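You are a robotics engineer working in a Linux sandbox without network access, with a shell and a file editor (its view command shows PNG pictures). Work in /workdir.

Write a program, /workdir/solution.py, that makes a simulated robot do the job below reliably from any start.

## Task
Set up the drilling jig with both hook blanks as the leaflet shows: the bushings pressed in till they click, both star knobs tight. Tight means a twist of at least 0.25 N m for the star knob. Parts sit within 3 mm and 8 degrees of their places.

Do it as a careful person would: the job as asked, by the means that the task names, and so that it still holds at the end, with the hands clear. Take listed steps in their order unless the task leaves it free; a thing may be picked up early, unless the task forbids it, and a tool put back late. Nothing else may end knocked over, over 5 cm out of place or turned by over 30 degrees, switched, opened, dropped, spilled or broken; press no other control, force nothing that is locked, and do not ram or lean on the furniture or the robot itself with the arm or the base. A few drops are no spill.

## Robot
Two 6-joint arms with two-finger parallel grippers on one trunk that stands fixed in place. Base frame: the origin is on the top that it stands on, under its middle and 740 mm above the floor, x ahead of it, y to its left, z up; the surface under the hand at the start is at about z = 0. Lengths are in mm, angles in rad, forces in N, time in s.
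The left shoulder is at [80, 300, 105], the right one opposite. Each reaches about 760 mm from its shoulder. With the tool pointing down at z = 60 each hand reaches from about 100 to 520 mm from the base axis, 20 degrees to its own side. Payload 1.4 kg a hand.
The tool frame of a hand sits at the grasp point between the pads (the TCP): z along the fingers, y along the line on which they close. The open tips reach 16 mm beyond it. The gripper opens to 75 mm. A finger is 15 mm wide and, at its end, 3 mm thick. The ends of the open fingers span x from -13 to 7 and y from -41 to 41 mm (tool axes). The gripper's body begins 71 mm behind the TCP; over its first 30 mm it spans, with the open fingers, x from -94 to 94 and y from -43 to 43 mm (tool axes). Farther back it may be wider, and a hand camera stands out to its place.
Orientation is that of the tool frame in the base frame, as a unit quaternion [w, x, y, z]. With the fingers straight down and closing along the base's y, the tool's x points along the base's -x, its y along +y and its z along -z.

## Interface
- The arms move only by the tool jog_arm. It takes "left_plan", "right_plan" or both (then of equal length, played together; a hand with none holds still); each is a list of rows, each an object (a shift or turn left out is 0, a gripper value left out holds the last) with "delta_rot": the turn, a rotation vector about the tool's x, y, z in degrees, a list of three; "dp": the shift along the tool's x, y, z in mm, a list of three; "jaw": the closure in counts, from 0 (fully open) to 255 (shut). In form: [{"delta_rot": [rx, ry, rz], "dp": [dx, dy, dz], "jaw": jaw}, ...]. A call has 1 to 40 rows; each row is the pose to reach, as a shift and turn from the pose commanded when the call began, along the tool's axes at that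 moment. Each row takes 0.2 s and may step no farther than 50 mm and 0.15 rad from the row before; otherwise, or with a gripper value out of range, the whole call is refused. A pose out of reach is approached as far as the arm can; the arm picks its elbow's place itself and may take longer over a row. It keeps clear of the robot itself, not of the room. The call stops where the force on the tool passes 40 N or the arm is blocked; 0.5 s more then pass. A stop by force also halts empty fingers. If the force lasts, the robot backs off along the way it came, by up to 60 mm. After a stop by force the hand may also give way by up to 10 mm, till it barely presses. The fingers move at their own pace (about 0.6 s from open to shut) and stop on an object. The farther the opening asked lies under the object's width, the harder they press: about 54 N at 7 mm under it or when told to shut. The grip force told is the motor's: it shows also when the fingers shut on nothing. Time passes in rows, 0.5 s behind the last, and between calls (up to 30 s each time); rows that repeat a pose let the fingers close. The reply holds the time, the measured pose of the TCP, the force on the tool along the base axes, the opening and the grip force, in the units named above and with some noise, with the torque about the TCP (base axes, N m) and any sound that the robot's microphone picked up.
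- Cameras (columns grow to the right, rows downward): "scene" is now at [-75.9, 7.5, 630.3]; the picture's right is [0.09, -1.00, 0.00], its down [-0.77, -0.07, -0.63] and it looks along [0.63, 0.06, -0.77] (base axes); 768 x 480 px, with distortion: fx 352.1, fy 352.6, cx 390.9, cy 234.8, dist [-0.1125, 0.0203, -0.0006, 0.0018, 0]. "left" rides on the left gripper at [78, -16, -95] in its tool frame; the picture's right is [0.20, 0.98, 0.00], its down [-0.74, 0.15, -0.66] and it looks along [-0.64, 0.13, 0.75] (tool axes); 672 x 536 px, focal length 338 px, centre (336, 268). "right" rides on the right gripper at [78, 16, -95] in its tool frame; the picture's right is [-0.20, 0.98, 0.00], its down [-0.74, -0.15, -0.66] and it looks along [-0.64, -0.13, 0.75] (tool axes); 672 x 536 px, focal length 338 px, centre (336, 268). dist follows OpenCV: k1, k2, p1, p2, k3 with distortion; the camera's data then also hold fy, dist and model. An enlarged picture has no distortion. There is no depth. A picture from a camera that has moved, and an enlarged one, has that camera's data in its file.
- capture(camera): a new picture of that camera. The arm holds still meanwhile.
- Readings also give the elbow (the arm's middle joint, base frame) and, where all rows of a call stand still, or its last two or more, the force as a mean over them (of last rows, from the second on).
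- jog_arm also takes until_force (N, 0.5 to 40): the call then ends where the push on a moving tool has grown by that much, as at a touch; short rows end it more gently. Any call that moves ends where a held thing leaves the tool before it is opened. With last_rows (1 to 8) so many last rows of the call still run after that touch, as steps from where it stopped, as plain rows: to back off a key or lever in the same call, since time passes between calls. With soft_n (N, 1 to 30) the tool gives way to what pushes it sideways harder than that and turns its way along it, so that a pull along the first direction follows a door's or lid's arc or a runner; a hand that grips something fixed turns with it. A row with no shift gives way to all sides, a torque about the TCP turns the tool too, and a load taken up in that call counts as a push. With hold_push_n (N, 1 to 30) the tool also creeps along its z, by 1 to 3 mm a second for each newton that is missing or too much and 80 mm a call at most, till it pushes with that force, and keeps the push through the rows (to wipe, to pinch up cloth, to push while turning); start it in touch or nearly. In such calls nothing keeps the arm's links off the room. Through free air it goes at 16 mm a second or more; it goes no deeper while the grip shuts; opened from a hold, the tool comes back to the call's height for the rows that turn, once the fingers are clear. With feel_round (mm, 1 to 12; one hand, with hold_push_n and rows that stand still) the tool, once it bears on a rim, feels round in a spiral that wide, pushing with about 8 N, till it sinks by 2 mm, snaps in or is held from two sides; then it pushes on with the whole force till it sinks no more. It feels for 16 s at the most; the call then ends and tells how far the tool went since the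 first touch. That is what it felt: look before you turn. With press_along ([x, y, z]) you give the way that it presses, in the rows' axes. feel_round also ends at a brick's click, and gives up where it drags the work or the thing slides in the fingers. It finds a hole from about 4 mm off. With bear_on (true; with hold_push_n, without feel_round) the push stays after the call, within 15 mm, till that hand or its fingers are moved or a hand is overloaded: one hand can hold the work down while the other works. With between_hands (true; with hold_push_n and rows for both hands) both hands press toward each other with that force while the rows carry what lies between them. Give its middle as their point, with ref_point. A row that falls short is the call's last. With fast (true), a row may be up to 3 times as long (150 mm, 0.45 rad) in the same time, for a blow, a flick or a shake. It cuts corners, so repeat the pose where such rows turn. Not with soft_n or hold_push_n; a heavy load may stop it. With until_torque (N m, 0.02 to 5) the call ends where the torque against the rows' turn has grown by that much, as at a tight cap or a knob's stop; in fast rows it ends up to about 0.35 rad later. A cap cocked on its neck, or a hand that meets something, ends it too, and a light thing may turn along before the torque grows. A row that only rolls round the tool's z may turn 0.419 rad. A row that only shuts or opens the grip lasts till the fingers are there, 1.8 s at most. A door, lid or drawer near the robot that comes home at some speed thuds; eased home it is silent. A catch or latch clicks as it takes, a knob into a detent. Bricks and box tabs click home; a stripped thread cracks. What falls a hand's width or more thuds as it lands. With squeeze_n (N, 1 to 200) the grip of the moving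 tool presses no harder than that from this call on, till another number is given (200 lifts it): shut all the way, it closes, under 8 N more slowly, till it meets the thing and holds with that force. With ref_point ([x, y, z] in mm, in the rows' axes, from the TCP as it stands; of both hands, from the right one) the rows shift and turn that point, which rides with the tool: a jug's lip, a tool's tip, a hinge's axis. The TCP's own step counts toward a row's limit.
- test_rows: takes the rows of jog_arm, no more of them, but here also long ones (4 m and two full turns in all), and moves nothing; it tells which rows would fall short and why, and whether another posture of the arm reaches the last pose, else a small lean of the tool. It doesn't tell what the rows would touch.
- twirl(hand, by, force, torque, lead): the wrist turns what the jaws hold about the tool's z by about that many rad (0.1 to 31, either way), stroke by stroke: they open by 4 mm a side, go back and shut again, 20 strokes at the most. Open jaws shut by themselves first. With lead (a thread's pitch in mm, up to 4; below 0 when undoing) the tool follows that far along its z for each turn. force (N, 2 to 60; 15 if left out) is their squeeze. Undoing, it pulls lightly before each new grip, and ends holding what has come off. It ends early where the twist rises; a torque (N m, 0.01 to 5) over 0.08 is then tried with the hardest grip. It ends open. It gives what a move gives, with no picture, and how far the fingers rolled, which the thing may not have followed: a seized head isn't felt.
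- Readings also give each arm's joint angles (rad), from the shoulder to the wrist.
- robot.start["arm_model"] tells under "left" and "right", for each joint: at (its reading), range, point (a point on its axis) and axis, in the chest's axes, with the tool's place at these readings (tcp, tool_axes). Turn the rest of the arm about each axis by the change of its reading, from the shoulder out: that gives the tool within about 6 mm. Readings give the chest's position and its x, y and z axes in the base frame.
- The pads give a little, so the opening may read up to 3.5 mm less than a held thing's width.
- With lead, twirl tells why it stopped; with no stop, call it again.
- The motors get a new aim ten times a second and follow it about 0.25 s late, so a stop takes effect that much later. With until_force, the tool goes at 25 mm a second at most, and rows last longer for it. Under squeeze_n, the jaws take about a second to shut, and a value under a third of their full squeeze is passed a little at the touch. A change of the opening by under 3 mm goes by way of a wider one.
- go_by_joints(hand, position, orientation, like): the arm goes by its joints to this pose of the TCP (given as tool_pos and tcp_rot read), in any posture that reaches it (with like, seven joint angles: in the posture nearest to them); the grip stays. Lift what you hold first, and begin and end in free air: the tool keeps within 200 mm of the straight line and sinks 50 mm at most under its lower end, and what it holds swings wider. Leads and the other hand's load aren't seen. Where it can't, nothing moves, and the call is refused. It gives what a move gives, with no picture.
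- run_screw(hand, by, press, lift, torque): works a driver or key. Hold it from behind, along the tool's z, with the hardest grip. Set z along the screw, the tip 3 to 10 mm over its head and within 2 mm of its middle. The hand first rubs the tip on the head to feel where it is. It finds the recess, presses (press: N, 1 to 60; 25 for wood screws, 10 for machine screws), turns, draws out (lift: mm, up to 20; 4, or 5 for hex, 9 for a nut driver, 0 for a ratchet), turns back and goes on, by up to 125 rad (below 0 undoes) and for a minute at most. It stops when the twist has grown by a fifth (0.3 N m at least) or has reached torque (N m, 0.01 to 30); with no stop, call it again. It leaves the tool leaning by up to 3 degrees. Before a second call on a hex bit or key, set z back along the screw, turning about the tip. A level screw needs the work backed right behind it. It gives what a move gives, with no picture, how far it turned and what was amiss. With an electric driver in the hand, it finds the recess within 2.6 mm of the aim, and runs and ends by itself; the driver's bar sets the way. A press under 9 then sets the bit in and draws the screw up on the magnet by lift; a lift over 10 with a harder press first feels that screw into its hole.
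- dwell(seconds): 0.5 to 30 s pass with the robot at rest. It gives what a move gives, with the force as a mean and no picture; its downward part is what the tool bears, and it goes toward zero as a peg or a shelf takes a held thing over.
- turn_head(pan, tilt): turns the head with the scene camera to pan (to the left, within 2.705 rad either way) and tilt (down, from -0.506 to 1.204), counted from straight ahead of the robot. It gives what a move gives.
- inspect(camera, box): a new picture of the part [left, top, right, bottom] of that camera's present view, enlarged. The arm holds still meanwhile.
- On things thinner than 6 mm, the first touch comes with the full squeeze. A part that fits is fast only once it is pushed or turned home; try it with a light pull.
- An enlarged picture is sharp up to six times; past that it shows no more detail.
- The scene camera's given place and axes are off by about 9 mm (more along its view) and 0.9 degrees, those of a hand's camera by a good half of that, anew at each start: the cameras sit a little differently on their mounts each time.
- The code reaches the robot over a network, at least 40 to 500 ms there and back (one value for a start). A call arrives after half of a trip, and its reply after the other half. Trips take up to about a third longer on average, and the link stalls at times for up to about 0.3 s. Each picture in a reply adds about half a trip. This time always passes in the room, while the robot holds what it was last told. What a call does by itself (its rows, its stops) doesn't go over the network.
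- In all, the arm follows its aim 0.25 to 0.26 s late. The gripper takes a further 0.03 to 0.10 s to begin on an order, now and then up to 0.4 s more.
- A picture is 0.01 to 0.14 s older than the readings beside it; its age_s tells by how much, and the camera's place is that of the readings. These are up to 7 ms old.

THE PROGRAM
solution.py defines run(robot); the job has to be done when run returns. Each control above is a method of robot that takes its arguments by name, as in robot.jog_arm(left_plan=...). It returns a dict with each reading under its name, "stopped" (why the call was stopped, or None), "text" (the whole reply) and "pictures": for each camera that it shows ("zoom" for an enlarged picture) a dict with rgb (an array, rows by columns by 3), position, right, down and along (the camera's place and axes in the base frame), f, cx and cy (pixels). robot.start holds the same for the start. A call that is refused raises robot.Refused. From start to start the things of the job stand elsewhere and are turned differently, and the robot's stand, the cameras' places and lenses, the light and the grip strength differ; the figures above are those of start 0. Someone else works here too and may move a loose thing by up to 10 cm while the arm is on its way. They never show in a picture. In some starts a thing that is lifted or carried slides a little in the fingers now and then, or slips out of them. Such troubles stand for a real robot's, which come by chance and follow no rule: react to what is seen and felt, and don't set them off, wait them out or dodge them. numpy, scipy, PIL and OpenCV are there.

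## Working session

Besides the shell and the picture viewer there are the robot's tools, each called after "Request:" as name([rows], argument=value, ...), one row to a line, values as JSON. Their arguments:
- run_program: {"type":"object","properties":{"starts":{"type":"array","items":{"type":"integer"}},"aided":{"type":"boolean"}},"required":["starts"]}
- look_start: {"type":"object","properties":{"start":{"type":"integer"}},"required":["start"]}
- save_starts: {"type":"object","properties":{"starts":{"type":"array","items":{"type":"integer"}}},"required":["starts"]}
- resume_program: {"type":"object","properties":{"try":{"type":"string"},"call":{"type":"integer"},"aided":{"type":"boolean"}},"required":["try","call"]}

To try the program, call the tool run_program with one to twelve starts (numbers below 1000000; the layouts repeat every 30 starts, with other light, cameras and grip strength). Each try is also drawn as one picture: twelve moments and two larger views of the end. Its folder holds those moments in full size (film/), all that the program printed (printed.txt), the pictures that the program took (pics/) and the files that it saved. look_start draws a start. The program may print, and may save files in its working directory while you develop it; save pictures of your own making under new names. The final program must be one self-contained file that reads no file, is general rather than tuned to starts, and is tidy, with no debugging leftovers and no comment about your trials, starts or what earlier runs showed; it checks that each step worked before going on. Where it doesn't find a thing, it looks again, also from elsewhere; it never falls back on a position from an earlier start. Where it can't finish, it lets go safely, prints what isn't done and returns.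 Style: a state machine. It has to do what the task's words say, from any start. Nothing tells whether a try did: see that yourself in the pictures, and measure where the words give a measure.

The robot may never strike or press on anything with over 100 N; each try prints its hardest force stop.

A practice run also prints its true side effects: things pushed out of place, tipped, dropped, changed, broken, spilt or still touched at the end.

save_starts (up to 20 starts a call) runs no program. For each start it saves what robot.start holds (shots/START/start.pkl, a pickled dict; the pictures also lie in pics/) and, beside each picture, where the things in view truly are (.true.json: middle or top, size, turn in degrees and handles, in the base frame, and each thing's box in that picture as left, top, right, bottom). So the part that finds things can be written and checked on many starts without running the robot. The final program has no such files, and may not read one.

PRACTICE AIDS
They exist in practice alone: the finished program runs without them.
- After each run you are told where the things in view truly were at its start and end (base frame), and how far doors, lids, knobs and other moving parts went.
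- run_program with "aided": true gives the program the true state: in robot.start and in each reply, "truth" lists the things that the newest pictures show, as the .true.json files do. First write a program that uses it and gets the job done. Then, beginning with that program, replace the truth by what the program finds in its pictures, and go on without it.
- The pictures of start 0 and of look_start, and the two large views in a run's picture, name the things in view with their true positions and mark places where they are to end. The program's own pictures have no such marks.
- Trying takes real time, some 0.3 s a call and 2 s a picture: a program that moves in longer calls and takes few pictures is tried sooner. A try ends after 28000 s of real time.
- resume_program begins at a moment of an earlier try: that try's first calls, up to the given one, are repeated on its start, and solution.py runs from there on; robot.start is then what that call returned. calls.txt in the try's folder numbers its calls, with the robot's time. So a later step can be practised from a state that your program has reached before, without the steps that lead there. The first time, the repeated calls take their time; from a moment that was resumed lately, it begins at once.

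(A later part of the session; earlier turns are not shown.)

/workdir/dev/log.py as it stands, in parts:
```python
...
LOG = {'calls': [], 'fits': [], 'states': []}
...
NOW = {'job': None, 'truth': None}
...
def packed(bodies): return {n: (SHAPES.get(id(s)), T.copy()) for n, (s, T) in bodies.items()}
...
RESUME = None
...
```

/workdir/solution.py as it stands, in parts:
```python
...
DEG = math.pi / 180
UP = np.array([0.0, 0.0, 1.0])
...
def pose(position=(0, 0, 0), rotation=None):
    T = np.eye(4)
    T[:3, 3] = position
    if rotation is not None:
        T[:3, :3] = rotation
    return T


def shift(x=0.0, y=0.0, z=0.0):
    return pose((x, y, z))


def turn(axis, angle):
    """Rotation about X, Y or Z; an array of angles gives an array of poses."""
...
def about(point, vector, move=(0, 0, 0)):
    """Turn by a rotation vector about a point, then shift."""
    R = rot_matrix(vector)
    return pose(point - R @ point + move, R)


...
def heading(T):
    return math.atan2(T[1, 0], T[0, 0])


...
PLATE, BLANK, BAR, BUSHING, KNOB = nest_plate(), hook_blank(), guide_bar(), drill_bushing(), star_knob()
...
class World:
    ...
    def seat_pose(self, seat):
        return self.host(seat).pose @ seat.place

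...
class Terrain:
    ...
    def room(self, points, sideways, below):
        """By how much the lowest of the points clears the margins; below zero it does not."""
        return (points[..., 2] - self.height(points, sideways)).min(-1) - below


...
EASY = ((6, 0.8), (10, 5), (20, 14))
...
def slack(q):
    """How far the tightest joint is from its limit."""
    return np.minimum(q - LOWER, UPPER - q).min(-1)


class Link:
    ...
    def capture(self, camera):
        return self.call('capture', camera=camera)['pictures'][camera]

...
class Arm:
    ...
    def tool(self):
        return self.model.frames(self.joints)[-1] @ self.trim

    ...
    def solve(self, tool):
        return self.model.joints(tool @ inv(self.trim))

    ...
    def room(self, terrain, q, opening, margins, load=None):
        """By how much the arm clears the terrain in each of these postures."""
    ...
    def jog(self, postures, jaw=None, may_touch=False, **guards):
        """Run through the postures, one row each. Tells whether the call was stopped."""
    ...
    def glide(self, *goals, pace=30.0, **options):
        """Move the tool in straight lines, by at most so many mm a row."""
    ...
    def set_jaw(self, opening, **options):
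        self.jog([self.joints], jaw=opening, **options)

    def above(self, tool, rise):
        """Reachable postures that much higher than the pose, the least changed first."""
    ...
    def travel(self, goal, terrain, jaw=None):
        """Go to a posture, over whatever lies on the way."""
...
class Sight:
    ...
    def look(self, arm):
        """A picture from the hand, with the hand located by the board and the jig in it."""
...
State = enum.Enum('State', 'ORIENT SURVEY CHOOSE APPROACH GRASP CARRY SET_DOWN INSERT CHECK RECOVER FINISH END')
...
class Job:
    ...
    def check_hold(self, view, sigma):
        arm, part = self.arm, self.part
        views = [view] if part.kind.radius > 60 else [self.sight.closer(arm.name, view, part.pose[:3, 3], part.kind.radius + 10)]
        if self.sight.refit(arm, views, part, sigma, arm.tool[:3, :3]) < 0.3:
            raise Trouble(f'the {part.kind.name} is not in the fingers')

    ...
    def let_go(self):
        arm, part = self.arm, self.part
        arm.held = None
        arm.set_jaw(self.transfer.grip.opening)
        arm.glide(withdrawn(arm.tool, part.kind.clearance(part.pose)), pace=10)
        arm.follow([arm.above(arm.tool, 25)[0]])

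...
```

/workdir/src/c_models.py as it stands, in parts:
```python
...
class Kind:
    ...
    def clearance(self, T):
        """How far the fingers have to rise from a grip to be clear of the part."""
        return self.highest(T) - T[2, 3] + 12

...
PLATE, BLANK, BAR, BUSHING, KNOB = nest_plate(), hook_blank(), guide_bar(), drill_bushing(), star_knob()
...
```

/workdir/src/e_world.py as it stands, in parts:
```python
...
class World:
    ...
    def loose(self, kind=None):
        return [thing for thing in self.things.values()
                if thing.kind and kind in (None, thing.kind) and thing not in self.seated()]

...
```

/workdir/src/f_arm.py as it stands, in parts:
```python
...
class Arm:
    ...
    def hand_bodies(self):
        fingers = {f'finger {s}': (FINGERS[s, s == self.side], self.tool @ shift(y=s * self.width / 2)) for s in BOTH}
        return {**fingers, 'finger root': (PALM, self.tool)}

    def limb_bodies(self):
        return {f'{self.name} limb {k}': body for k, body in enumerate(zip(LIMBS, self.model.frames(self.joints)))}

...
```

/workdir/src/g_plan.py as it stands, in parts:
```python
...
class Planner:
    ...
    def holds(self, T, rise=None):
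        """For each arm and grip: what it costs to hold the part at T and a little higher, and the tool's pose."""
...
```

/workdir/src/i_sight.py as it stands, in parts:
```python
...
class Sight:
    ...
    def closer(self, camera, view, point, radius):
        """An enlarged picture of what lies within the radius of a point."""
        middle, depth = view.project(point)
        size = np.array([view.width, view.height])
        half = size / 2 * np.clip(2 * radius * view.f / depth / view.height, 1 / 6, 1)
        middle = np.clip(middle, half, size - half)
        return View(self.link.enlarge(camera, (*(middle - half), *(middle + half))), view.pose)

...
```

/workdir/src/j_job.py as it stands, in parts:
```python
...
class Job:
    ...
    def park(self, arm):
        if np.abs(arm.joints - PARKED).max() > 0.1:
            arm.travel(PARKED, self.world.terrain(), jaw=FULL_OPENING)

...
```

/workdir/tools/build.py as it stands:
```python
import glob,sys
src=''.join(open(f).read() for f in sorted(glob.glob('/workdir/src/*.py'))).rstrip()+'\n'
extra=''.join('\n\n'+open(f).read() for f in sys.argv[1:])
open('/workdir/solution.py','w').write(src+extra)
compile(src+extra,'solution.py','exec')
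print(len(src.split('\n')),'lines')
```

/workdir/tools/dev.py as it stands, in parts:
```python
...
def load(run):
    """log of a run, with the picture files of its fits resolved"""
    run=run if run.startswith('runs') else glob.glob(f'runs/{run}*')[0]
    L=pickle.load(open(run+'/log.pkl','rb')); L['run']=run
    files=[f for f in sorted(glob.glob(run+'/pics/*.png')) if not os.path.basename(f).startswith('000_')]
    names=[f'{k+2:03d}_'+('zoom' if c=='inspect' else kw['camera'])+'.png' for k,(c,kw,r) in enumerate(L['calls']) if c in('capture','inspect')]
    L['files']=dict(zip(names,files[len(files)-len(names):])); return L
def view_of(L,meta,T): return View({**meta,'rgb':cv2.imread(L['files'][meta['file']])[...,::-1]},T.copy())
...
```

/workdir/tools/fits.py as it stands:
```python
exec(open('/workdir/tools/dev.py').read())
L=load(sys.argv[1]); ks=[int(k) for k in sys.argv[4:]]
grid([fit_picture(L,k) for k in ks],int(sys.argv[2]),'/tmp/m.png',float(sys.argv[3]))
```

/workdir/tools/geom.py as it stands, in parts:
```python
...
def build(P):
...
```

View /tmp/m.png

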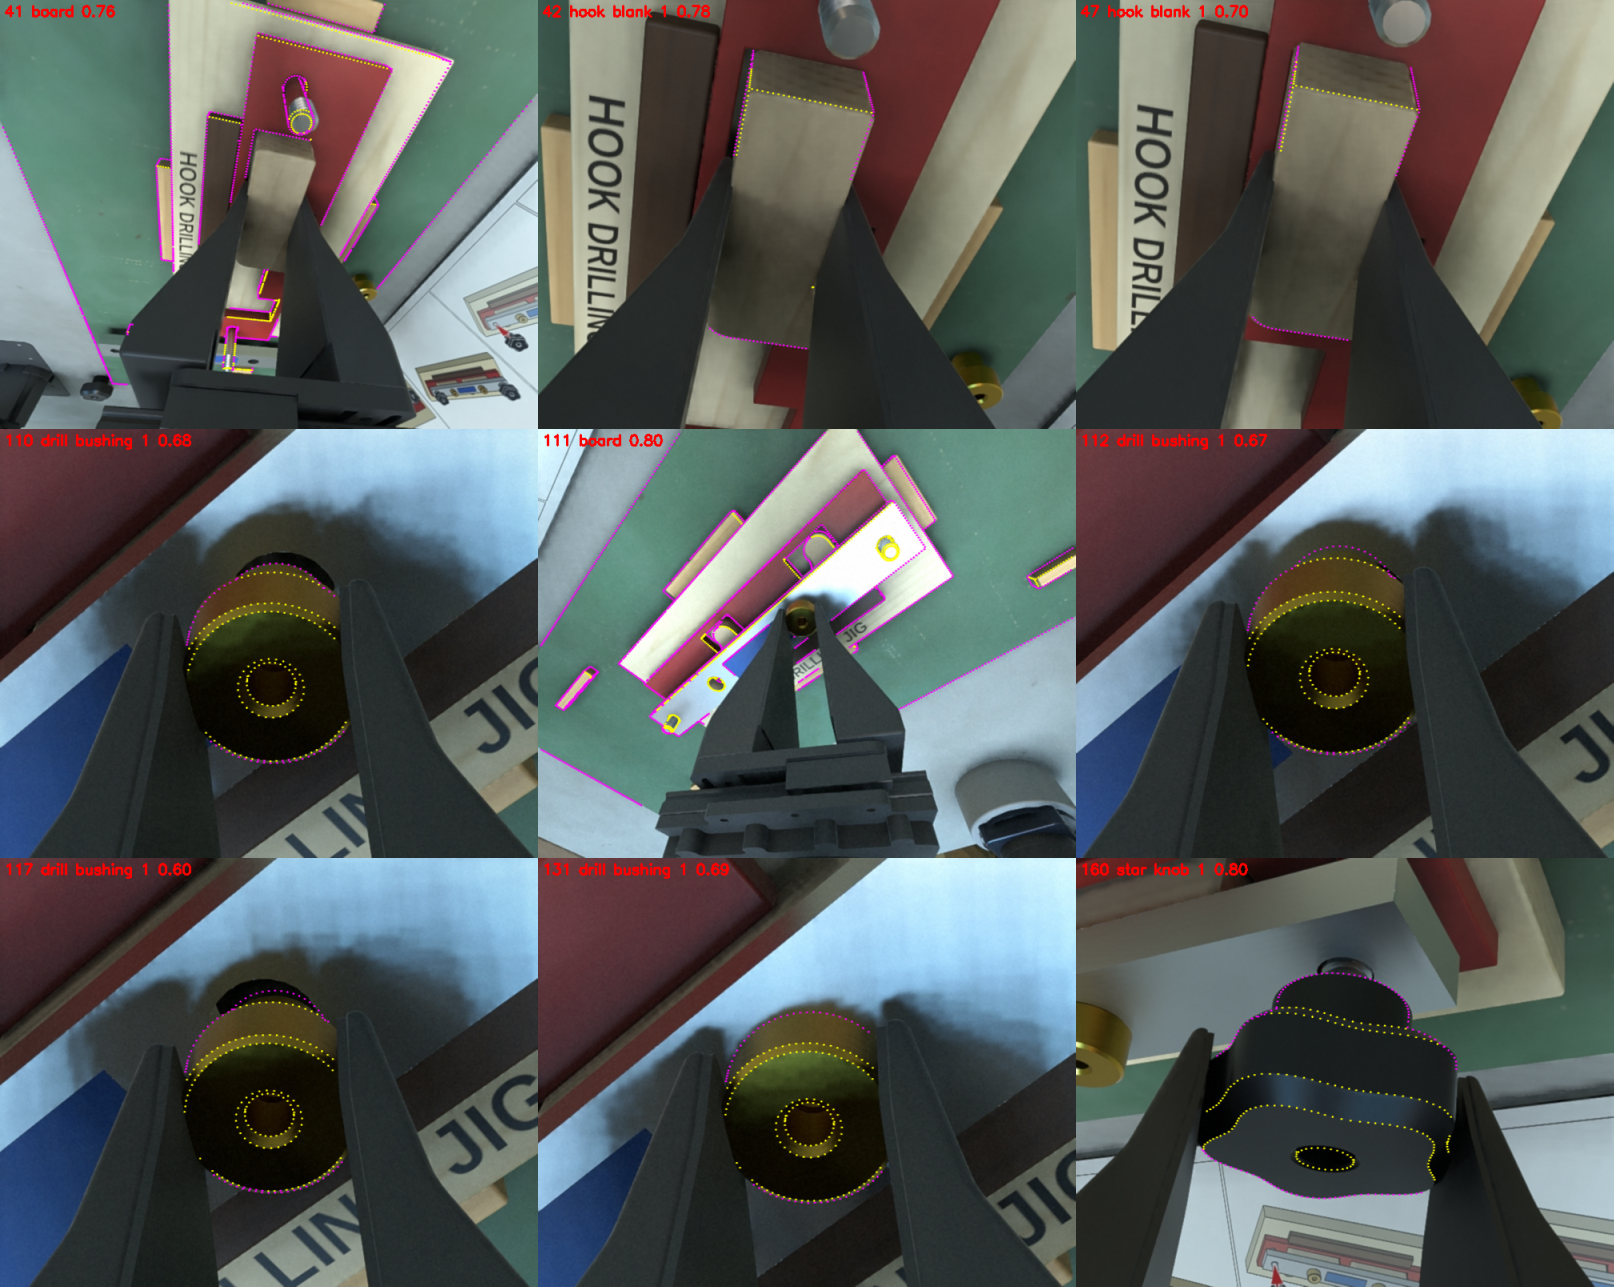

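```bash
cd /workdir; cat > tools/resume.py <<'E'
# python tools/resume.py RUN STATE_INDEX extra files...
import glob,sys,pickle,zlib,base64,subprocess
run=glob.glob(f'runs/{sys.argv[1]}*')[0]; st=pickle.load(open(run+'/log.pkl','rb'))['states'][int(sys.argv[2])]
subprocess.run(['python','tools/build.py',*sys.argv[3:]])
open('solution.py','a').write(f"\nRESUME = {base64.b64encode(zlib.compress(pickle.dumps(st))).decode()!r}\n")
print(run,'call',st[0],st[1])
E
cat > dev/x_knob.py <<'E'
def true_knob(self):
    return [(o['centre'], o.get('yaw'), {k: v for k, v in o.items() if k not in ('centre', 'yaw', 'name', 'box', 'size')}) for o in NOW['truth'] if o['name'] == 'star knob' and o['centre'][2] > 60]
def stroke_for(self, arm, knob):
    terrain = self.world.terrain(without=self.part); best = []
    yaws = turn(Z, -np.arange(96) * 7.5 * DEG)
    for grip in sorted((g for g in KNOB.grips if g.cost == 0 and -g.tool[2, 2] > 0.9), key=lambda g: g.tool[2, 2]):
        tools = knob @ yaws @ grip.tool; q = arm.solve(tools)
        ok = (slack(q) > 0.08) & (arm.room(terrain, q, 50, EASY) > 0)
        edges = np.flatnonzero(np.diff(np.r_[0, ok, 0])).reshape(-1, 2)
        for a, b in edges:
            print('lean', np.degrees(np.arctan2(-grip.tool[2, 0], -grip.tool[2, 2])).round(), (b - a - 1) * 7.5)
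            if b - a > len(best) + 3: best = (yaws @ grip.tool)[a:b]
    return best
def experiment(self):
    arm, part = self.arm, self.part
    print(true_knob(self))
    axis = self.world.seat_pose(self.seat)[:3, 3]
    tools = np.array([about(axis, UP * -a) @ arm.tool for a in np.arange(1, 16) * 0.13]); q = arm.solve(tools)
    n = np.argmax(np.r_[slack(q) < 0.06, True]); print('first stroke', n * 0.13)
    if n: arm.jog(q[:n], may_touch=True, until_torque=0.4)
    self.check_hold(self.sight.look(arm), (1, 0.4, 1.5, 2, 2, 0.7)); print(true_knob(self), part.pose[:3, 3])
    self.let_go()
    v = self.sight.look(arm); print(true_knob(self))
    knob = pose((*axis[:2], part.pose[2, 3])); part.pose = knob
    stroke = stroke_for(self, arm, knob)
    arm.travel(arm.above(knob @ stroke[0], 30)[0], self.world.terrain(), 50)
    self.sight.look(arm)
    arm.glide(knob @ stroke[0], pace=10)
    for k in range(24):
        q = arm.solve(knob @ stroke)
        arm.set_jaw(0)
        stopped = arm.jog(q[1:], may_touch=True, until_torque=0.35)
        print('torque', self.link.readings[arm.name + '_torque'])
        self.link.capture(arm.name); print(k, true_knob(self))
        if stopped: break
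        knob = shift(z=-1.25 * (len(stroke) - 1) / 48) @ knob
        arm.set_jaw(50)
        arm.jog(arm.solve(knob @ stroke)[::-2], fast=True)
    for k in range(14):
        goal = about(axis, UP * -0.03) @ arm.tool
        arm.jog([arm.solve(goal)], may_touch=True)
        print('torque', self.link.readings[arm.name + '_torque'], 'yaw', heading(arm.tool) / DEG)
        if abs(self.link.readings[arm.name + '_torque'][2]) > 0.9: break
    self.link.capture(arm.name); print(k, true_knob(self))
    self.let_go()
    self.link.capture(arm.name); print(k, true_knob(self))
    return State.END
Job.experiment = experiment
E
python tools/resume.py 010_start0 46 dev/log.py dev/aided.py dev/x_knob.py
```

```text
1439 lines
runs/010_start0 call 224 INSERT
```

Request:
resume_program(try="010_start0", call=224, aided=true)

```text
start 0: the program ran to its end; ended at 549 s after 96 calls; force stops 0; side effects: none; picture: runs/011_start0/film.png
truly, at the start (base frame, mm): red nest plate middle [308.0, 248.0, 23.0], turned 0.0 degrees; guide bar middle [308.0, -132.0, 24.0], turned 0.0 degrees; hook blank middle [148.0, 134.0, 16.0], turned -14.0 degrees; hook blank middle [379.0, 426.0, 10.0], turned -16.0 degrees; drill bushing middle [318.0, -278.0, 20.0], turned 8.0 degrees; star knob middle [158.0, -303.0, 13.0], turned 145.0 degrees; drill bushing middle [415.0, 9.0, 20.0], turned -135.0 degrees; star knob middle [426.0, -50.0, 24.0], turned -115.0 degrees; jig base middle [323.0, 48.0, 41.0], turned -90.0 degrees; jig build board middle [308.0, 48.0, 11.0], turned -90.0 degrees; drilling jig leaflet middle [577.0, 6.0, 133.0], turned -88.0 degrees
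truly, at the end (base frame, mm): red nest plate middle [326.0, 48.0, 33.0], turned -91.0 degrees; guide bar middle [318.0, 48.0, 59.0], turned 90.0 degrees; hook blank middle [326.0, 4.0, 39.0], turned -91.0 degrees; hook blank middle [327.0, 90.0, 39.0], turned -90.0 degrees; drill bushing middle [319.0, 91.0, 61.0], turned 166.0 degrees; star knob middle [158.0, -303.0, 13.0], turned 145.0 degrees; drill bushing middle [318.0, 5.0, 68.0], turned -132.0 degrees; star knob middle [319.0, 146.0, 70.0], turned -20.0 degrees; jig base middle [323.0, 48.0, 41.0], turned -91.0 degrees; jig build board middle [308.0, 48.0, 11.0], turned -90.0 degrees; drilling jig leaflet middle [577.0, 6.0, 133.0], turned -88.0 degrees
que': 0.35} tool [ 9.82 96.   86.09] F [2.6, -4.1, 2.4] Tz 0.07 w 37.1 53.6  
torque [0.16, 0.32, 0.07]
8 [([317.0, 145.0, 71.0], 150.0, {'tilt': 1, 'foot_top_z': [58.0, 83.0]})]
    #80 t527.4 jog_a l n1  tool [10.22 96.   86.2 ] F [0.8, -1.1, 1.2] Tz 0.01 w 50.0 0.0  
    #81 t530.5 jog_a l n12 {'fast': True} tool [ 5.71 96.88 83.51] F [-0.3, -0.4, -0.7] Tz -0.02 w 50.0 0.0  
    #82 t532.2 jog_a l n5 {'fast': True} tool [ 8.43 98.71 84.97] F [3.0, -0.7, 0.5] Tz -0.05 w 50.0 0.0  
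    #83 t533.9 jog_a l n1  tool [ 7.63 99.3  85.18] F [2.8, -0.8, -0.3] Tz -0.05 w 37.4 53.6  
    #84 t539.0 jog_a l n22 {'until_torque': 0.35} tool [11.89 95.04 84.87] F [1.8, 0.2, 0.0] Tz 0.13 w 37.4 54.0  
    #85 t540.3 jog_a l n10 {'until_torque': 0.35} tool [11.75 95.69 85.05] F [-1.9, 3.1, 0.4] Tz 0.05 w 37.4 54.2 stopped in row 3 (left hand): the torque grew by the amount asked; the commanded pose is now the measured one stopped in row 3 (left hand): the torque grew by the amount asked; the commanded pose is now the measured one
torque [-0.18, 0.13, 0.05]
9 [([318.0, 146.0, 70.0], -18.0, {'tilt': 1, 'foot_top_z': [57.0, 83.0]})]
    #87 t541.5 jog_a l n1  tool [11.8  95.76 85.03] F [-0.1, 2.1, -0.2] Tz 0.07 w 37.4 53.7  
torque [0.08, 0.09, 0.07] yaw 96.91190039918618
    #88 t542.4 jog_a l n1  tool [11.88 95.62 85.03] F [4.7, -1.5, 0.0] Tz 0.2 w 37.4 54.0  
torque [-0.09, 0.24, 0.2] yaw 95.20680567027318
    #89 t543.3 jog_a l n1  tool [11.99 95.52 85.03] F [4.8, -1.3, 0.9] Tz 0.42 w 37.4 54.2  
torque [0.07, 0.27, 0.42] yaw 95.04493256725587
    #90 t544.2 jog_a l n1  tool [11.8  95.51 84.83] F [2.3, -1.6, 0.7] Tz 0.64 w 37.4 54.1  
torque [-0.07, 0.29, 0.64] yaw 94.88522317276932
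    #91 t545.1 jog_a l n1  tool [11.52 95.5  85.12] F [1.8, 2.6, -0.3] Tz 0.96 w 37.4 54.0  
torque [-0.2, 0.39, 0.96] yaw 94.30626986467004
4 [([319.0, 146.0, 70.0], -21.0, {'tilt': 1, 'foot_top_z': [57.0, 83.0]})]
    #93 t546.5 jog_a l n1  tool [12.53 95.06 85.35] F [-0.7, 1.3, -0.3] Tz 0.05 w 52.6 0.1  
    #94 t547.8 jog_a l n3  tool [ 11.62  95.41 108.24] F [0.3, 0.2, -1.6] Tz 0.0 w 52.6 0.1  
    #95 t548.8 jog_a l n1  tool [ 10.6   95.96 132.84] F [0.0, -0.1, -1.0] Tz -0.01 w 52.6 0.2  
4 [([319.0, 146.0, 70.0], -20.0, {'tilt': 0, 'foot_top_z': [57.0, 82.0]})]
left errors [10.53 -3.65  0.94] [ 0.09 -0.93 -0.95  0.6   0.22  0.35  0.58  0.73] mount [ 76.09 -15.8  -86.43]
right errors [26.56 -4.42 -2.73] [-0.51 -0.82  0.97  0.21 -0.23  1.94 -0.41 -0.34] mount [  81.33   18.83 -104.01]
```

```bash
cd /workdir; cut -c1-230 runs/011_start0/printed.txt | sed -E "s/'press_along': \[[^]]*\]//" | head -130
```

```text
== [0] call 0 t348 INSERT left knob 
      fit0 002_left.png board sup 0.81 n944 [ 2.05 -0.39  0.08] [-0.25  0.17 -0.21] 0.1s
      fit1 002_left.png base sup 0.89 n281 [-0.24  0.1   0.39] [0.02 0.21 0.03] 0.1s
      fit2 003_zoom.png star knob 1 sup 0.84 n118 [ 0.14 -0.02 -0.14] [0.14 0.06 0.17] 0.1s
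   aim [3.8  2.67 4.02] [ 3.65 -2.52 -3.96]
    #3 t350.5 jog_a l n1  tool [ 5.5  99.28 99.76] F [1.5, -1.0, 0.4] Tz 0.04 w 37.4 53.5  
      fit3 005_left.png board sup 0.82 n962 [ 0.04  0.04 -0.01] [ 0.06  0.09 -0.05] 0.1s
      fit4 005_left.png base sup 0.90 n277 [-0.15  0.06  0.18] [0.06 0.14 0.02] 0.1s
      fit5 006_zoom.png star knob 1 sup 0.83 n117 [ 0.05 -0.01 -0.05] [0.02 0.03 0.02] 0.1s
   aim [0.17 0.33 0.41] [-0.06 -0.27 -0.31]
    #6 t369.1 jog_a l n2 {'hold_push_n': 10, 'feel_round': 3, } tool [  6.57 101.9   90.84] F [-4.7, -0.9, 7.7] Tz 0.01 w 37.4 54.2  the left tool went 
      fit6 008_left.png board sup 0.79 n909 [ 1.88  2.21 -1.6 ] [0.13 0.31 0.06] 0.1s
      fit7 009_zoom.png star knob 1 sup 0.82 n121 [ 0.23  0.04 -0.55] [-0.19  4.44  0.41] 0.1s
   in [0.06 0.91 8.94] [-0.92 -0.17  8.32]
[([319.0, 146.0, 78.0], -110.0, {'tilt': 0, 'foot_top_z': [65.0, 90.0]})]
first stroke 1.69
    #9 t373.2 jog_a l n13 {'until_torque': 0.4} tool [  9.3  103.65  91.73] F [4.7, 2.4, 17.0] Tz 0.03 w 37.4 54.2  
      fit8 011_left.png board sup 0.63 n826 [-2.95  2.72  0.42] [-0.39  0.78 -0.21] 0.1s
      fit9 012_zoom.png star knob 1 sup 0.80 n118 [ 0.08  0.03 -0.15] [-0.2  -0.35  0.06] 0.1s
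[([319.0, 146.0, 78.0], 154.0, {'tilt': 0, 'foot_top_z': [65.0, 90.0]})] [ 9.65 98.03 78.03]
    #12 t376.0 jog_a l n1  tool [ 12.95 100.73  92.81] F [0.2, 0.0, -0.6] Tz 0.02 w 53.3 0.1  
    #13 t377.4 jog_a l n3  tool [  9.26 102.99 110.21] F [-2.9, 1.8, -0.5] Tz -0.03 w 53.3 0.0  
    #14 t378.5 jog_a l n2  tool [  8.1  103.67 133.64] F [2.1, -0.9, 0.5] Tz -0.01 w 53.3 0.2  
      fit10 016_left.png board sup 0.74 n909 [1.93 0.88 1.09] [-0.55 -0.46  0.73] 0.1s
[([319.0, 146.0, 78.0], 154.0, {'tilt': 0, 'foot_top_z': [65.0, 90.0]})]
lean -0.0 150.0
lean -0.0 240.0
lean -0.0 82.5
lean -7.0 150.0
lean -7.0 240.0
lean -7.0 82.5
lean 8.0 142.5
lean 8.0 225.0
lean 8.0 75.0
lean -15.0 0.0
lean -15.0 90.0
lean -15.0 97.5
lean -15.0 90.0
lean -15.0 90.0
lean 15.0 135.0
lean 15.0 210.0
lean 15.0 67.5
lean 22.0 135.0
lean 22.0 210.0
lean 22.0 67.5
lean -23.0 67.5
lean -23.0 67.5
lean -23.0 67.5
lean -23.0 67.5
    #16 t384.1 jog_a l n22  tool [-40.49 100.26 132.81] F [0.4, 1.1, 0.9] Tz -0.01 w 50.4 0.0  
    #17 t386.4 jog_a l n8  tool [  9.01  96.49 123.13] F [-0.2, -0.4, -0.4] Tz -0.05 w 50.4 0.1  
      fit11 019_left.png board sup 0.89 n488 [ 2.53  2.29 -0.29] [-0.44  0.79  0.16] 0.1s
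    #19 t388.3 jog_a l n4  tool [ 9.23 99.65 93.12] F [-0.9, -0.2, 1.7] Tz 0.02 w 50.4 0.0  
    #20 t389.4 jog_a l n1  tool [ 8.24 98.76 92.82] F [-1.5, 1.5, -0.2] Tz 0.0 w 37.4 53.7  
    #21 t394.5 jog_a l n22 {'until_torque': 0.35} tool [12.06 95.96 92.46] F [4.6, -2.0, 2.5] Tz 0.02 w 37.4 53.9  
    #22 t397.2 jog_a l n10 {'until_torque': 0.35} tool [ 9.07 96.29 92.56] F [2.8, -4.4, 0.2] Tz 0.07 w 37.4 53.9  
torque [0.4, 0.2, 0.07]
0 [([318.0, 147.0, 77.0], -88.0, {'tilt': 1, 'foot_top_z': [65.0, 90.0]})]
    #24 t399.1 jog_a l n1  tool [ 9.28 95.89 92.26] F [-1.0, -0.8, -0.5] Tz 0.0 w 50.4 0.0  
    #25 t402.2 jog_a l n12 {'fast': True} tool [ 6.65 98.47 91.05] F [0.4, -1.1, -0.5] Tz -0.02 w 50.4 0.1  
    #26 t404.0 jog_a l n5 {'fast': True} tool [ 7.42 97.48 91.94] F [0.9, -0.1, 0.7] Tz -0.02 w 50.4 0.0  
    #27 t405.6 jog_a l n1  tool [ 6.92 97.19 91.45] F [-1.6, 0.4, 0.2] Tz 0.02 w 37.8 53.5  
    #28 t410.8 jog_a l n22 {'until_torque': 0.35} tool [10.96 97.38 90.89] F [5.1, -0.1, 1.9] Tz 0.06 w 37.8 54.6  
    #29 t413.4 jog_a l n10 {'until_torque': 0.35} tool [ 9.79 95.74 91.37] F [2.8, -1.5, 0.8] Tz 0.07 w 37.8 54.0  
torque [0.03, 0.02, 0.07]
1 [([317.0, 145.0, 77.0], 33.0, {'tilt': 0, 'foot_top_z': [64.0, 89.0]})]
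    #31 t415.6 jog_a l n1  tool [ 9.69 95.45 90.87] F [2.0, -0.8, 0.7] Tz 0.01 w 49.7 0.0  
    #32 t418.7 jog_a l n12 {'fast': True} tool [ 6.25 98.58 92.81] F [1.4, -0.5, 0.4] Tz -0.02 w 49.7 0.0  
    #33 t420.4 jog_a l n5 {'fast': True} tool [ 8.21 97.1  90.74] F [0.1, 0.5, -0.1] Tz 0.0 w 49.7 0.0  
    #34 t422.0 jog_a l n1  tool [ 7.02 97.2  90.54] F [-1.3, 0.8, -0.3] Tz -0.02 w 37.1 54.0  
    #35 t427.1 jog_a l n22 {'until_torque': 0.35} tool [11.27 96.19 90.19] F [3.0, 0.4, 0.1] Tz 0.06 w 37.1 54.0  
    #36 t429.9 jog_a l n10 {'until_torque': 0.35} tool [ 8.89 95.85 91.04] F [3.3, -4.2, 0.1] Tz 0.09 w 37.1 53.8  
torque [0.39, 0.0, 0.09]
2 [([317.0, 146.0, 76.0], 153.0, {'tilt': 0, 'foot_top_z': [63.0, 88.0]})]
    #38 t431.8 jog_a l n1  tool [ 9.18 95.75 90.84] F [-0.7, 0.5, -1.1] Tz 0.01 w 50.0 0.0  
    #39 t434.9 jog_a l n12 {'fast': True} tool [ 6.88 97.63 91.09] F [3.3, -1.6, 0.6] Tz -0.06 w 50.0 0.1  
    #40 t436.6 jog_a l n5 {'fast': True} tool [ 7.83 97.69 89.84] F [1.7, 1.1, -0.5] Tz -0.05 w 50.0 0.1  
    #41 t437.7 jog_a l n1  tool [ 7.53 98.38 89.96] F [0.3, -0.3, -1.0] Tz -0.04 w 37.4 54.2  
    #42 t442.8 jog_a l n22 {'until_torque': 0.35} tool [11.17 96.19 89.66] F [4.5, -1.4, -0.1] Tz 0.08 w 37.4 53.7  
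    #43 t445.6 jog_a l n10 {'until_torque': 0.35} tool [ 8.81 94.77 89.76] F [4.2, -2.6, -0.2] Tz 0.08 w 37.4 53.7  
torque [0.04, 0.1, 0.08]
3 [([317.0, 145.0, 75.0], -87.0, {'tilt': 0, 'foot_top_z': [62.0, 87.0]})]
    #45 t447.0 jog_a l n1  tool [ 7.8  96.05 90.36] F [1.1, -0.6, -0.3] Tz 0.03 w 50.4 0.1  
    #46 t450.1 jog_a l n12 {'fast': True} tool [ 7.58 97.43 89.59] F [3.8, -1.0, 1.0] Tz -0.03 w 50.4 0.1  
    #47 t451.8 jog_a l n5 {'fast': True} tool [ 7.93 97.8  88.45] F [1.8, -0.7, 0.5] Tz -0.03 w 50.4 0.0  
    #48 t453.4 jog_a l n1  tool [ 8.02 98.5  88.57] F [-2.4, 1.4, 0.7] Tz 0.01 w 37.8 54.0  
    #49 t458.5 jog_a l n22 {'until_torque': 0.35} tool [10.29 96.11 88.18] F [2.6, 0.7, 0.3] Tz 0.04 w 37.8 54.2  
    #50 t461.2 jog_a l n10 {'until_torque': 0.35} tool [ 9.2  95.26 89.65] F [2.2, -4.4, 0.4] Tz 0.08 w 37.8 53.8  
torque [0.11, 0.03, 0.08]
4 [([317.0, 146.0, 75.0], 32.0, {'tilt': 0, 'foot_top_z': [62.0, 88.0]})]
    #52 t462.7 jog_a l n1  tool [ 8.09 96.33 91.54] F [0.4, -0.9, 0.1] Tz 0.0 w 50.0 0.1  
    #53 t465.8 jog_a l n12 {'fast': True} tool [ 7.59 96.85 86.88] F [1.0, -1.7, -0.3] Tz -0.02 w 50.0 0.1  
    #54 t467.5 jog_a l n5 {'fast': True} tool [ 8.63 97.21 87.86] F [-0.3, 1.1, -0.6] Tz -0.02 w 50.0 0.1  
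    #55 t469.1 jog_a l n1  tool [ 7.24 97.21 88.15] F [3.2, -1.0, 0.3] Tz -0.03 w 37.1 54.4  
    #56 t474.4 jog_a l n22 {'until_torque': 0.35} tool [11.18 96.61 87.99] F [2.2, 1.0, 0.0] Tz 0.04 w 37.1 53.9  
    #57 t477.1 jog_a l n10 {'until_torque': 0.35} tool [ 9.21 95.28 88.65] F [3.1, -1.7, -0.3] Tz 0.06 w 37.1 53.8  
torque [-0.08, 0.04, 0.06]
5 [([317.0, 145.0, 74.0], 152.0, {'tilt': 0, 'foot_top_z': [61.0, 86.0]})]
    #59 t478.5 jog_a l n1  tool [ 8.2  96.27 89.05] F [1.3, -1.9, 0.0] Tz 0.03 w 50.0 0.0  
    #60 t481.6 jog_a l n12 {'fast': True} tool [ 7.08 96.94 87.18] F [2.5, -2.1, -0.3] Tz -0.05 w 50.0 0.1  
    #61 t483.4 jog_a l n5 {'fast': True} tool [ 8.43 97.02 88.04] F [-1.0, -0.2, -0.5] Tz 0.01 w 50.0 0.1  
    #62 t485.1 jog_a l n1  tool [ 7.63 97.21 88.05] F [-1.7, 0.5, 0.3] Tz 0.0 w 37.4 53.5  
    #63 t490.2 jog_a l n22 {'until_torque': 0.35} tool [10.78 96.91 87.58] F [1.5, 0.4, -1.0] Tz 0.12 w 37.4 53.8  
    #64 t492.9 jog_a l n10 {'until_torque': 0.35} tool [ 9.41 95.79 87.37] F [2.4, -2.9, 0.5] Tz 0.08 w 37.1 53.3  
torque [0.17, 0.18, 0.08]
6 [([317.0, 146.0, 72.0], -89.0, {'tilt': 0, 'foot_top_z': [59.0, 85.0]})]
    #66 t494.3 jog_a l n1  tool [ 8.81 96.27 87.16] F [1.3, -2.1, -0.6] Tz 0.01 w 50.4 0.1  
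    #67 t497.4 jog_a l n12 {'fast': True} tool [ 6.69 97.14 87.38] F [2.0, -0.5, 0.4] Tz -0.06 w 50.4 0.1  
    #68 t499.1 jog_a l n5 {'fast': True} tool [ 8.93 97.32 86.86] F [2.4, 0.0, 0.7] Tz 0.0 w 50.4 0.2  
    #69 t500.7 jog_a l n1  tool [ 7.33 97.72 86.56] F [0.5, 0.8, 0.1] Tz -0.05 w 37.8 53.5  
    #70 t505.9 jog_a l n22 {'until_torque': 0.35} tool [11.58 96.53 86.29] F [0.1, 0.3, -1.0] Tz 0.07 w 37.8 53.3  
    #71 t508.6 jog_a l n10 {'until_torque': 0.35} tool [ 8.81 95.79 86.15] F [4.8, -3.5, 0.2] Tz 0.06 w 37.8 53.5  
torque [0.31, 0.27, 0.06]
7 [([317.0, 146.0, 71.0], 30.0, {'tilt': 0, 'foot_top_z': [59.0, 84.0]})]
    #73 t510.7 jog_a l n1  tool [ 9.01 95.79 85.85] F [-1.2, -0.1, 0.6] Tz 0.02 w 49.7 0.0  
    #74 t513.8 jog_a l n12 {'fast': True} tool [ 8.07 98.43 86.14] F [2.9, -1.9, 0.6] Tz -0.06 w 49.7 0.1  
    #75 t515.5 jog_a l n5 {'fast': True} tool [ 7.63 96.74 86.54] F [2.3, -0.5, 0.7] Tz -0.05 w 49.7 0.0  
    #76 t517.2 jog_a l n1  tool [ 6.86 95.92 86.93] F [3.2, 1.2, 1.7] Tz -0.07 w 37.1 53.8  
    #77 t522.4 jog_a l n22 {'until_torque': 0.35} tool [10.1  97.72 86.19] F [4.0, 0.3, 1.9] Tz 0.03 w 37.1 54.1  
    #78 t525.1 jog_a l n10 {'until_torque': 0.35} tool [ 9.82 96.   86.09] F [2.6, -4.1, 2.4] Tz 0.07 w 37.1 53.6  
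torque [0.16, 0.32, 0.07]
8 [([317.0, 145.0, 71.0], 150.0, {'tilt': 1, 'foot_top_z': [58.0, 83.0]})]
    #80 t527.4 jog_a l n1  tool [10.22 96.   86.2 ] F [0.8, -1.1, 1.2] Tz 0.01 w 50.0 0.0  
    #81 t530.5 jog_a l n12 {'fast': True} tool [ 5.71 96.88 83.51] F [-0.3, -0.4, -0.7] Tz -0.02 w 50.0 0.0  
    #82 t532.2 jog_a l n5 {'fast': True} tool [ 8.43 98.71 84.97] F [3.0, -0.7, 0.5] Tz -0.05 w 50.0 0.0  
    #83 t533.9 jog_a l n1  tool [ 7.63 99.3  85.18] F [2.8, -0.8, -0.3] Tz -0.05 w 37.4 53.6  
    #84 t539.0 jog_a l n22 {'until_torque': 0.35} tool [11.89 95.04 84.87] F [1.8, 0.2, 0.0] Tz 0.13 w 37.4 54.0  
    #85 t540.3 jog_a l n10 {'until_torque': 0.35} tool [11.75 95.69 85.05] F [-1.9, 3.1, 0.4] Tz 0.05 w 37.4 54.2 stopped in row 3 (left hand): the torque grew by the amount asked; the commanded pose is now the measured one stoppe
torque [-0.18, 0.13, 0.05]
9 [([318.0, 146.0, 70.0], -18.0, {'tilt': 1, 'foot_top_z': [57.0, 83.0]})]
```

View /workdir/runs/011_start0/film.png

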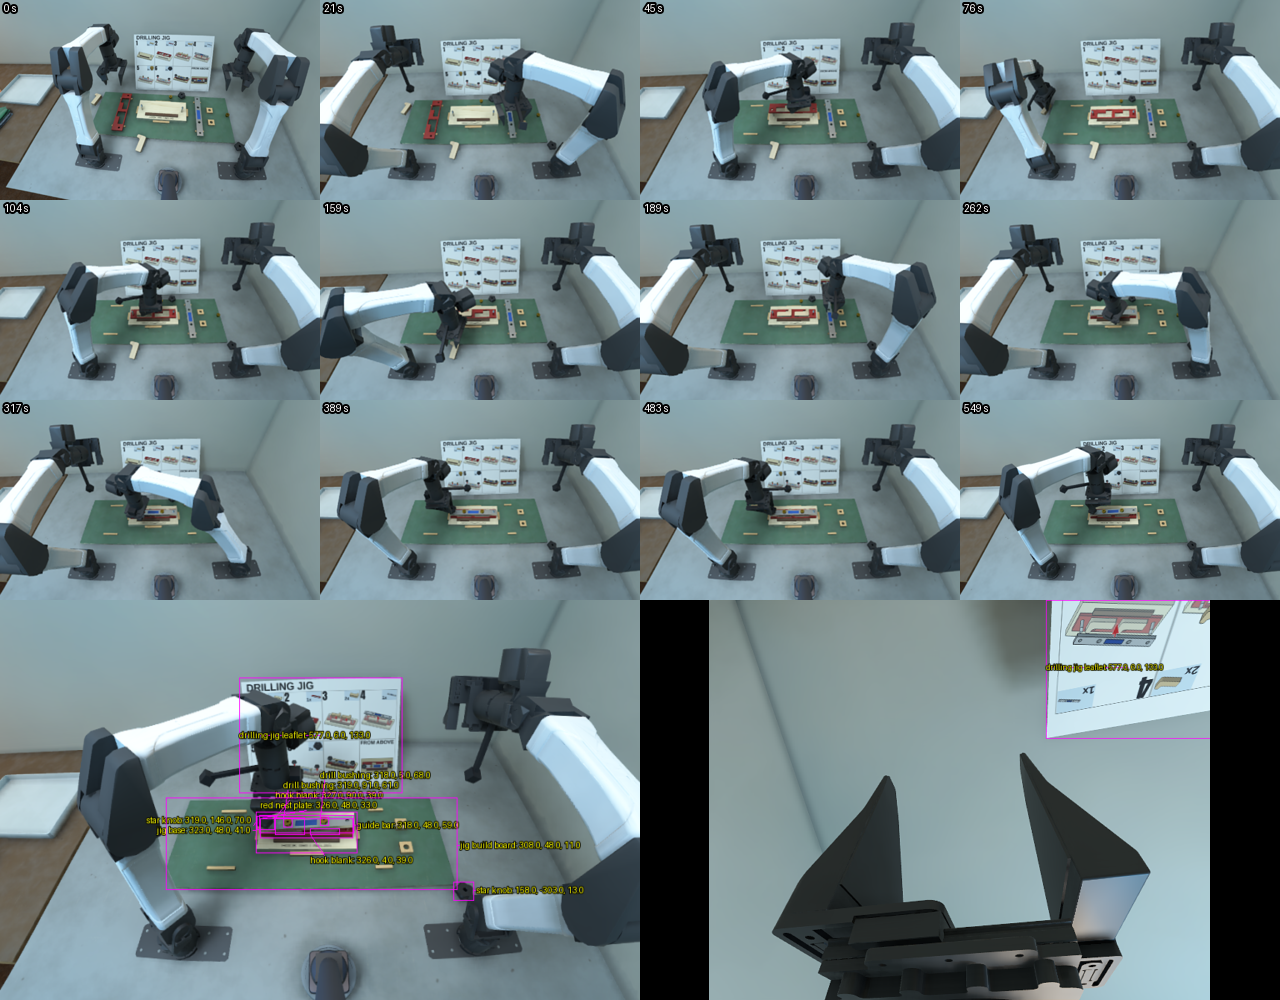

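```bash
cd /workdir
cat > dev/x_data.py <<'E'
def keep(self, tag, view, arm=None):
    bodies = {**self.world.bodies(), **self.arms[0].limb_bodies(), **self.arms[1].limb_bodies(), **(arm.hand_bodies() if arm else {})}
    LOG.setdefault('data', []).append((tag, view.meta, view.pose.copy(), packed(bodies)))
def choose(self):
    for part in sorted(self.world.loose(), key=lambda p: -p.pose[1, 3]):
        if part.kind.radius > 60 and LOG['truth'][0]['centre'][1] % 3: continue
        try:
            seat = next(s for s in self.world.seats if s.kind is part.kind)
            planner = Planner(self.world, self.arms, part, seat)
            costs, picks = planner.holds(part.pose)
            best = np.unravel_index(costs.argmin(), costs.shape); arm = self.arms[best[0]]
            if not np.isfinite(costs[best]): print('no grip', part.name, part.pose[:3, 3]); continue
            for other in self.arms:
                if other is not arm: self.park(other)
            arm.travel(arm.above(picks[best], part.kind.clearance(part.pose) + 40)[0], self.world.terrain(), part.kind.grips[best[1]].opening)
            view = self.sight.look(arm); keep(self, 'hover ' + part.name, view, arm)
            if part.kind.radius < 60: keep(self, 'close ' + part.name, self.sight.closer(arm.name, view, part.pose[:3, 3], part.kind.radius + 20), arm)
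        except (Trouble, IndexError) as t: print('trouble', part.name, t)
    for arm in self.arms: self.park(arm)
    for arm in self.arms:
        try:
            tool = arm.model.site @ turn(Z, arm.side * 45 * DEG) @ shift(170, 0, 95) @ turn(Y, 180 * DEG)
            arm.travel(arm.above(tool, 0)[0], self.world.terrain()); keep(self, 'search', self.sight.look(arm), arm)
        except (Trouble, IndexError) as t: print('trouble', 'search', t)
    return State.END
Job.choose = choose
E
python tools/build.py dev/log.py dev/aided.py dev/x_data.py
```

```text
1439 lines
```

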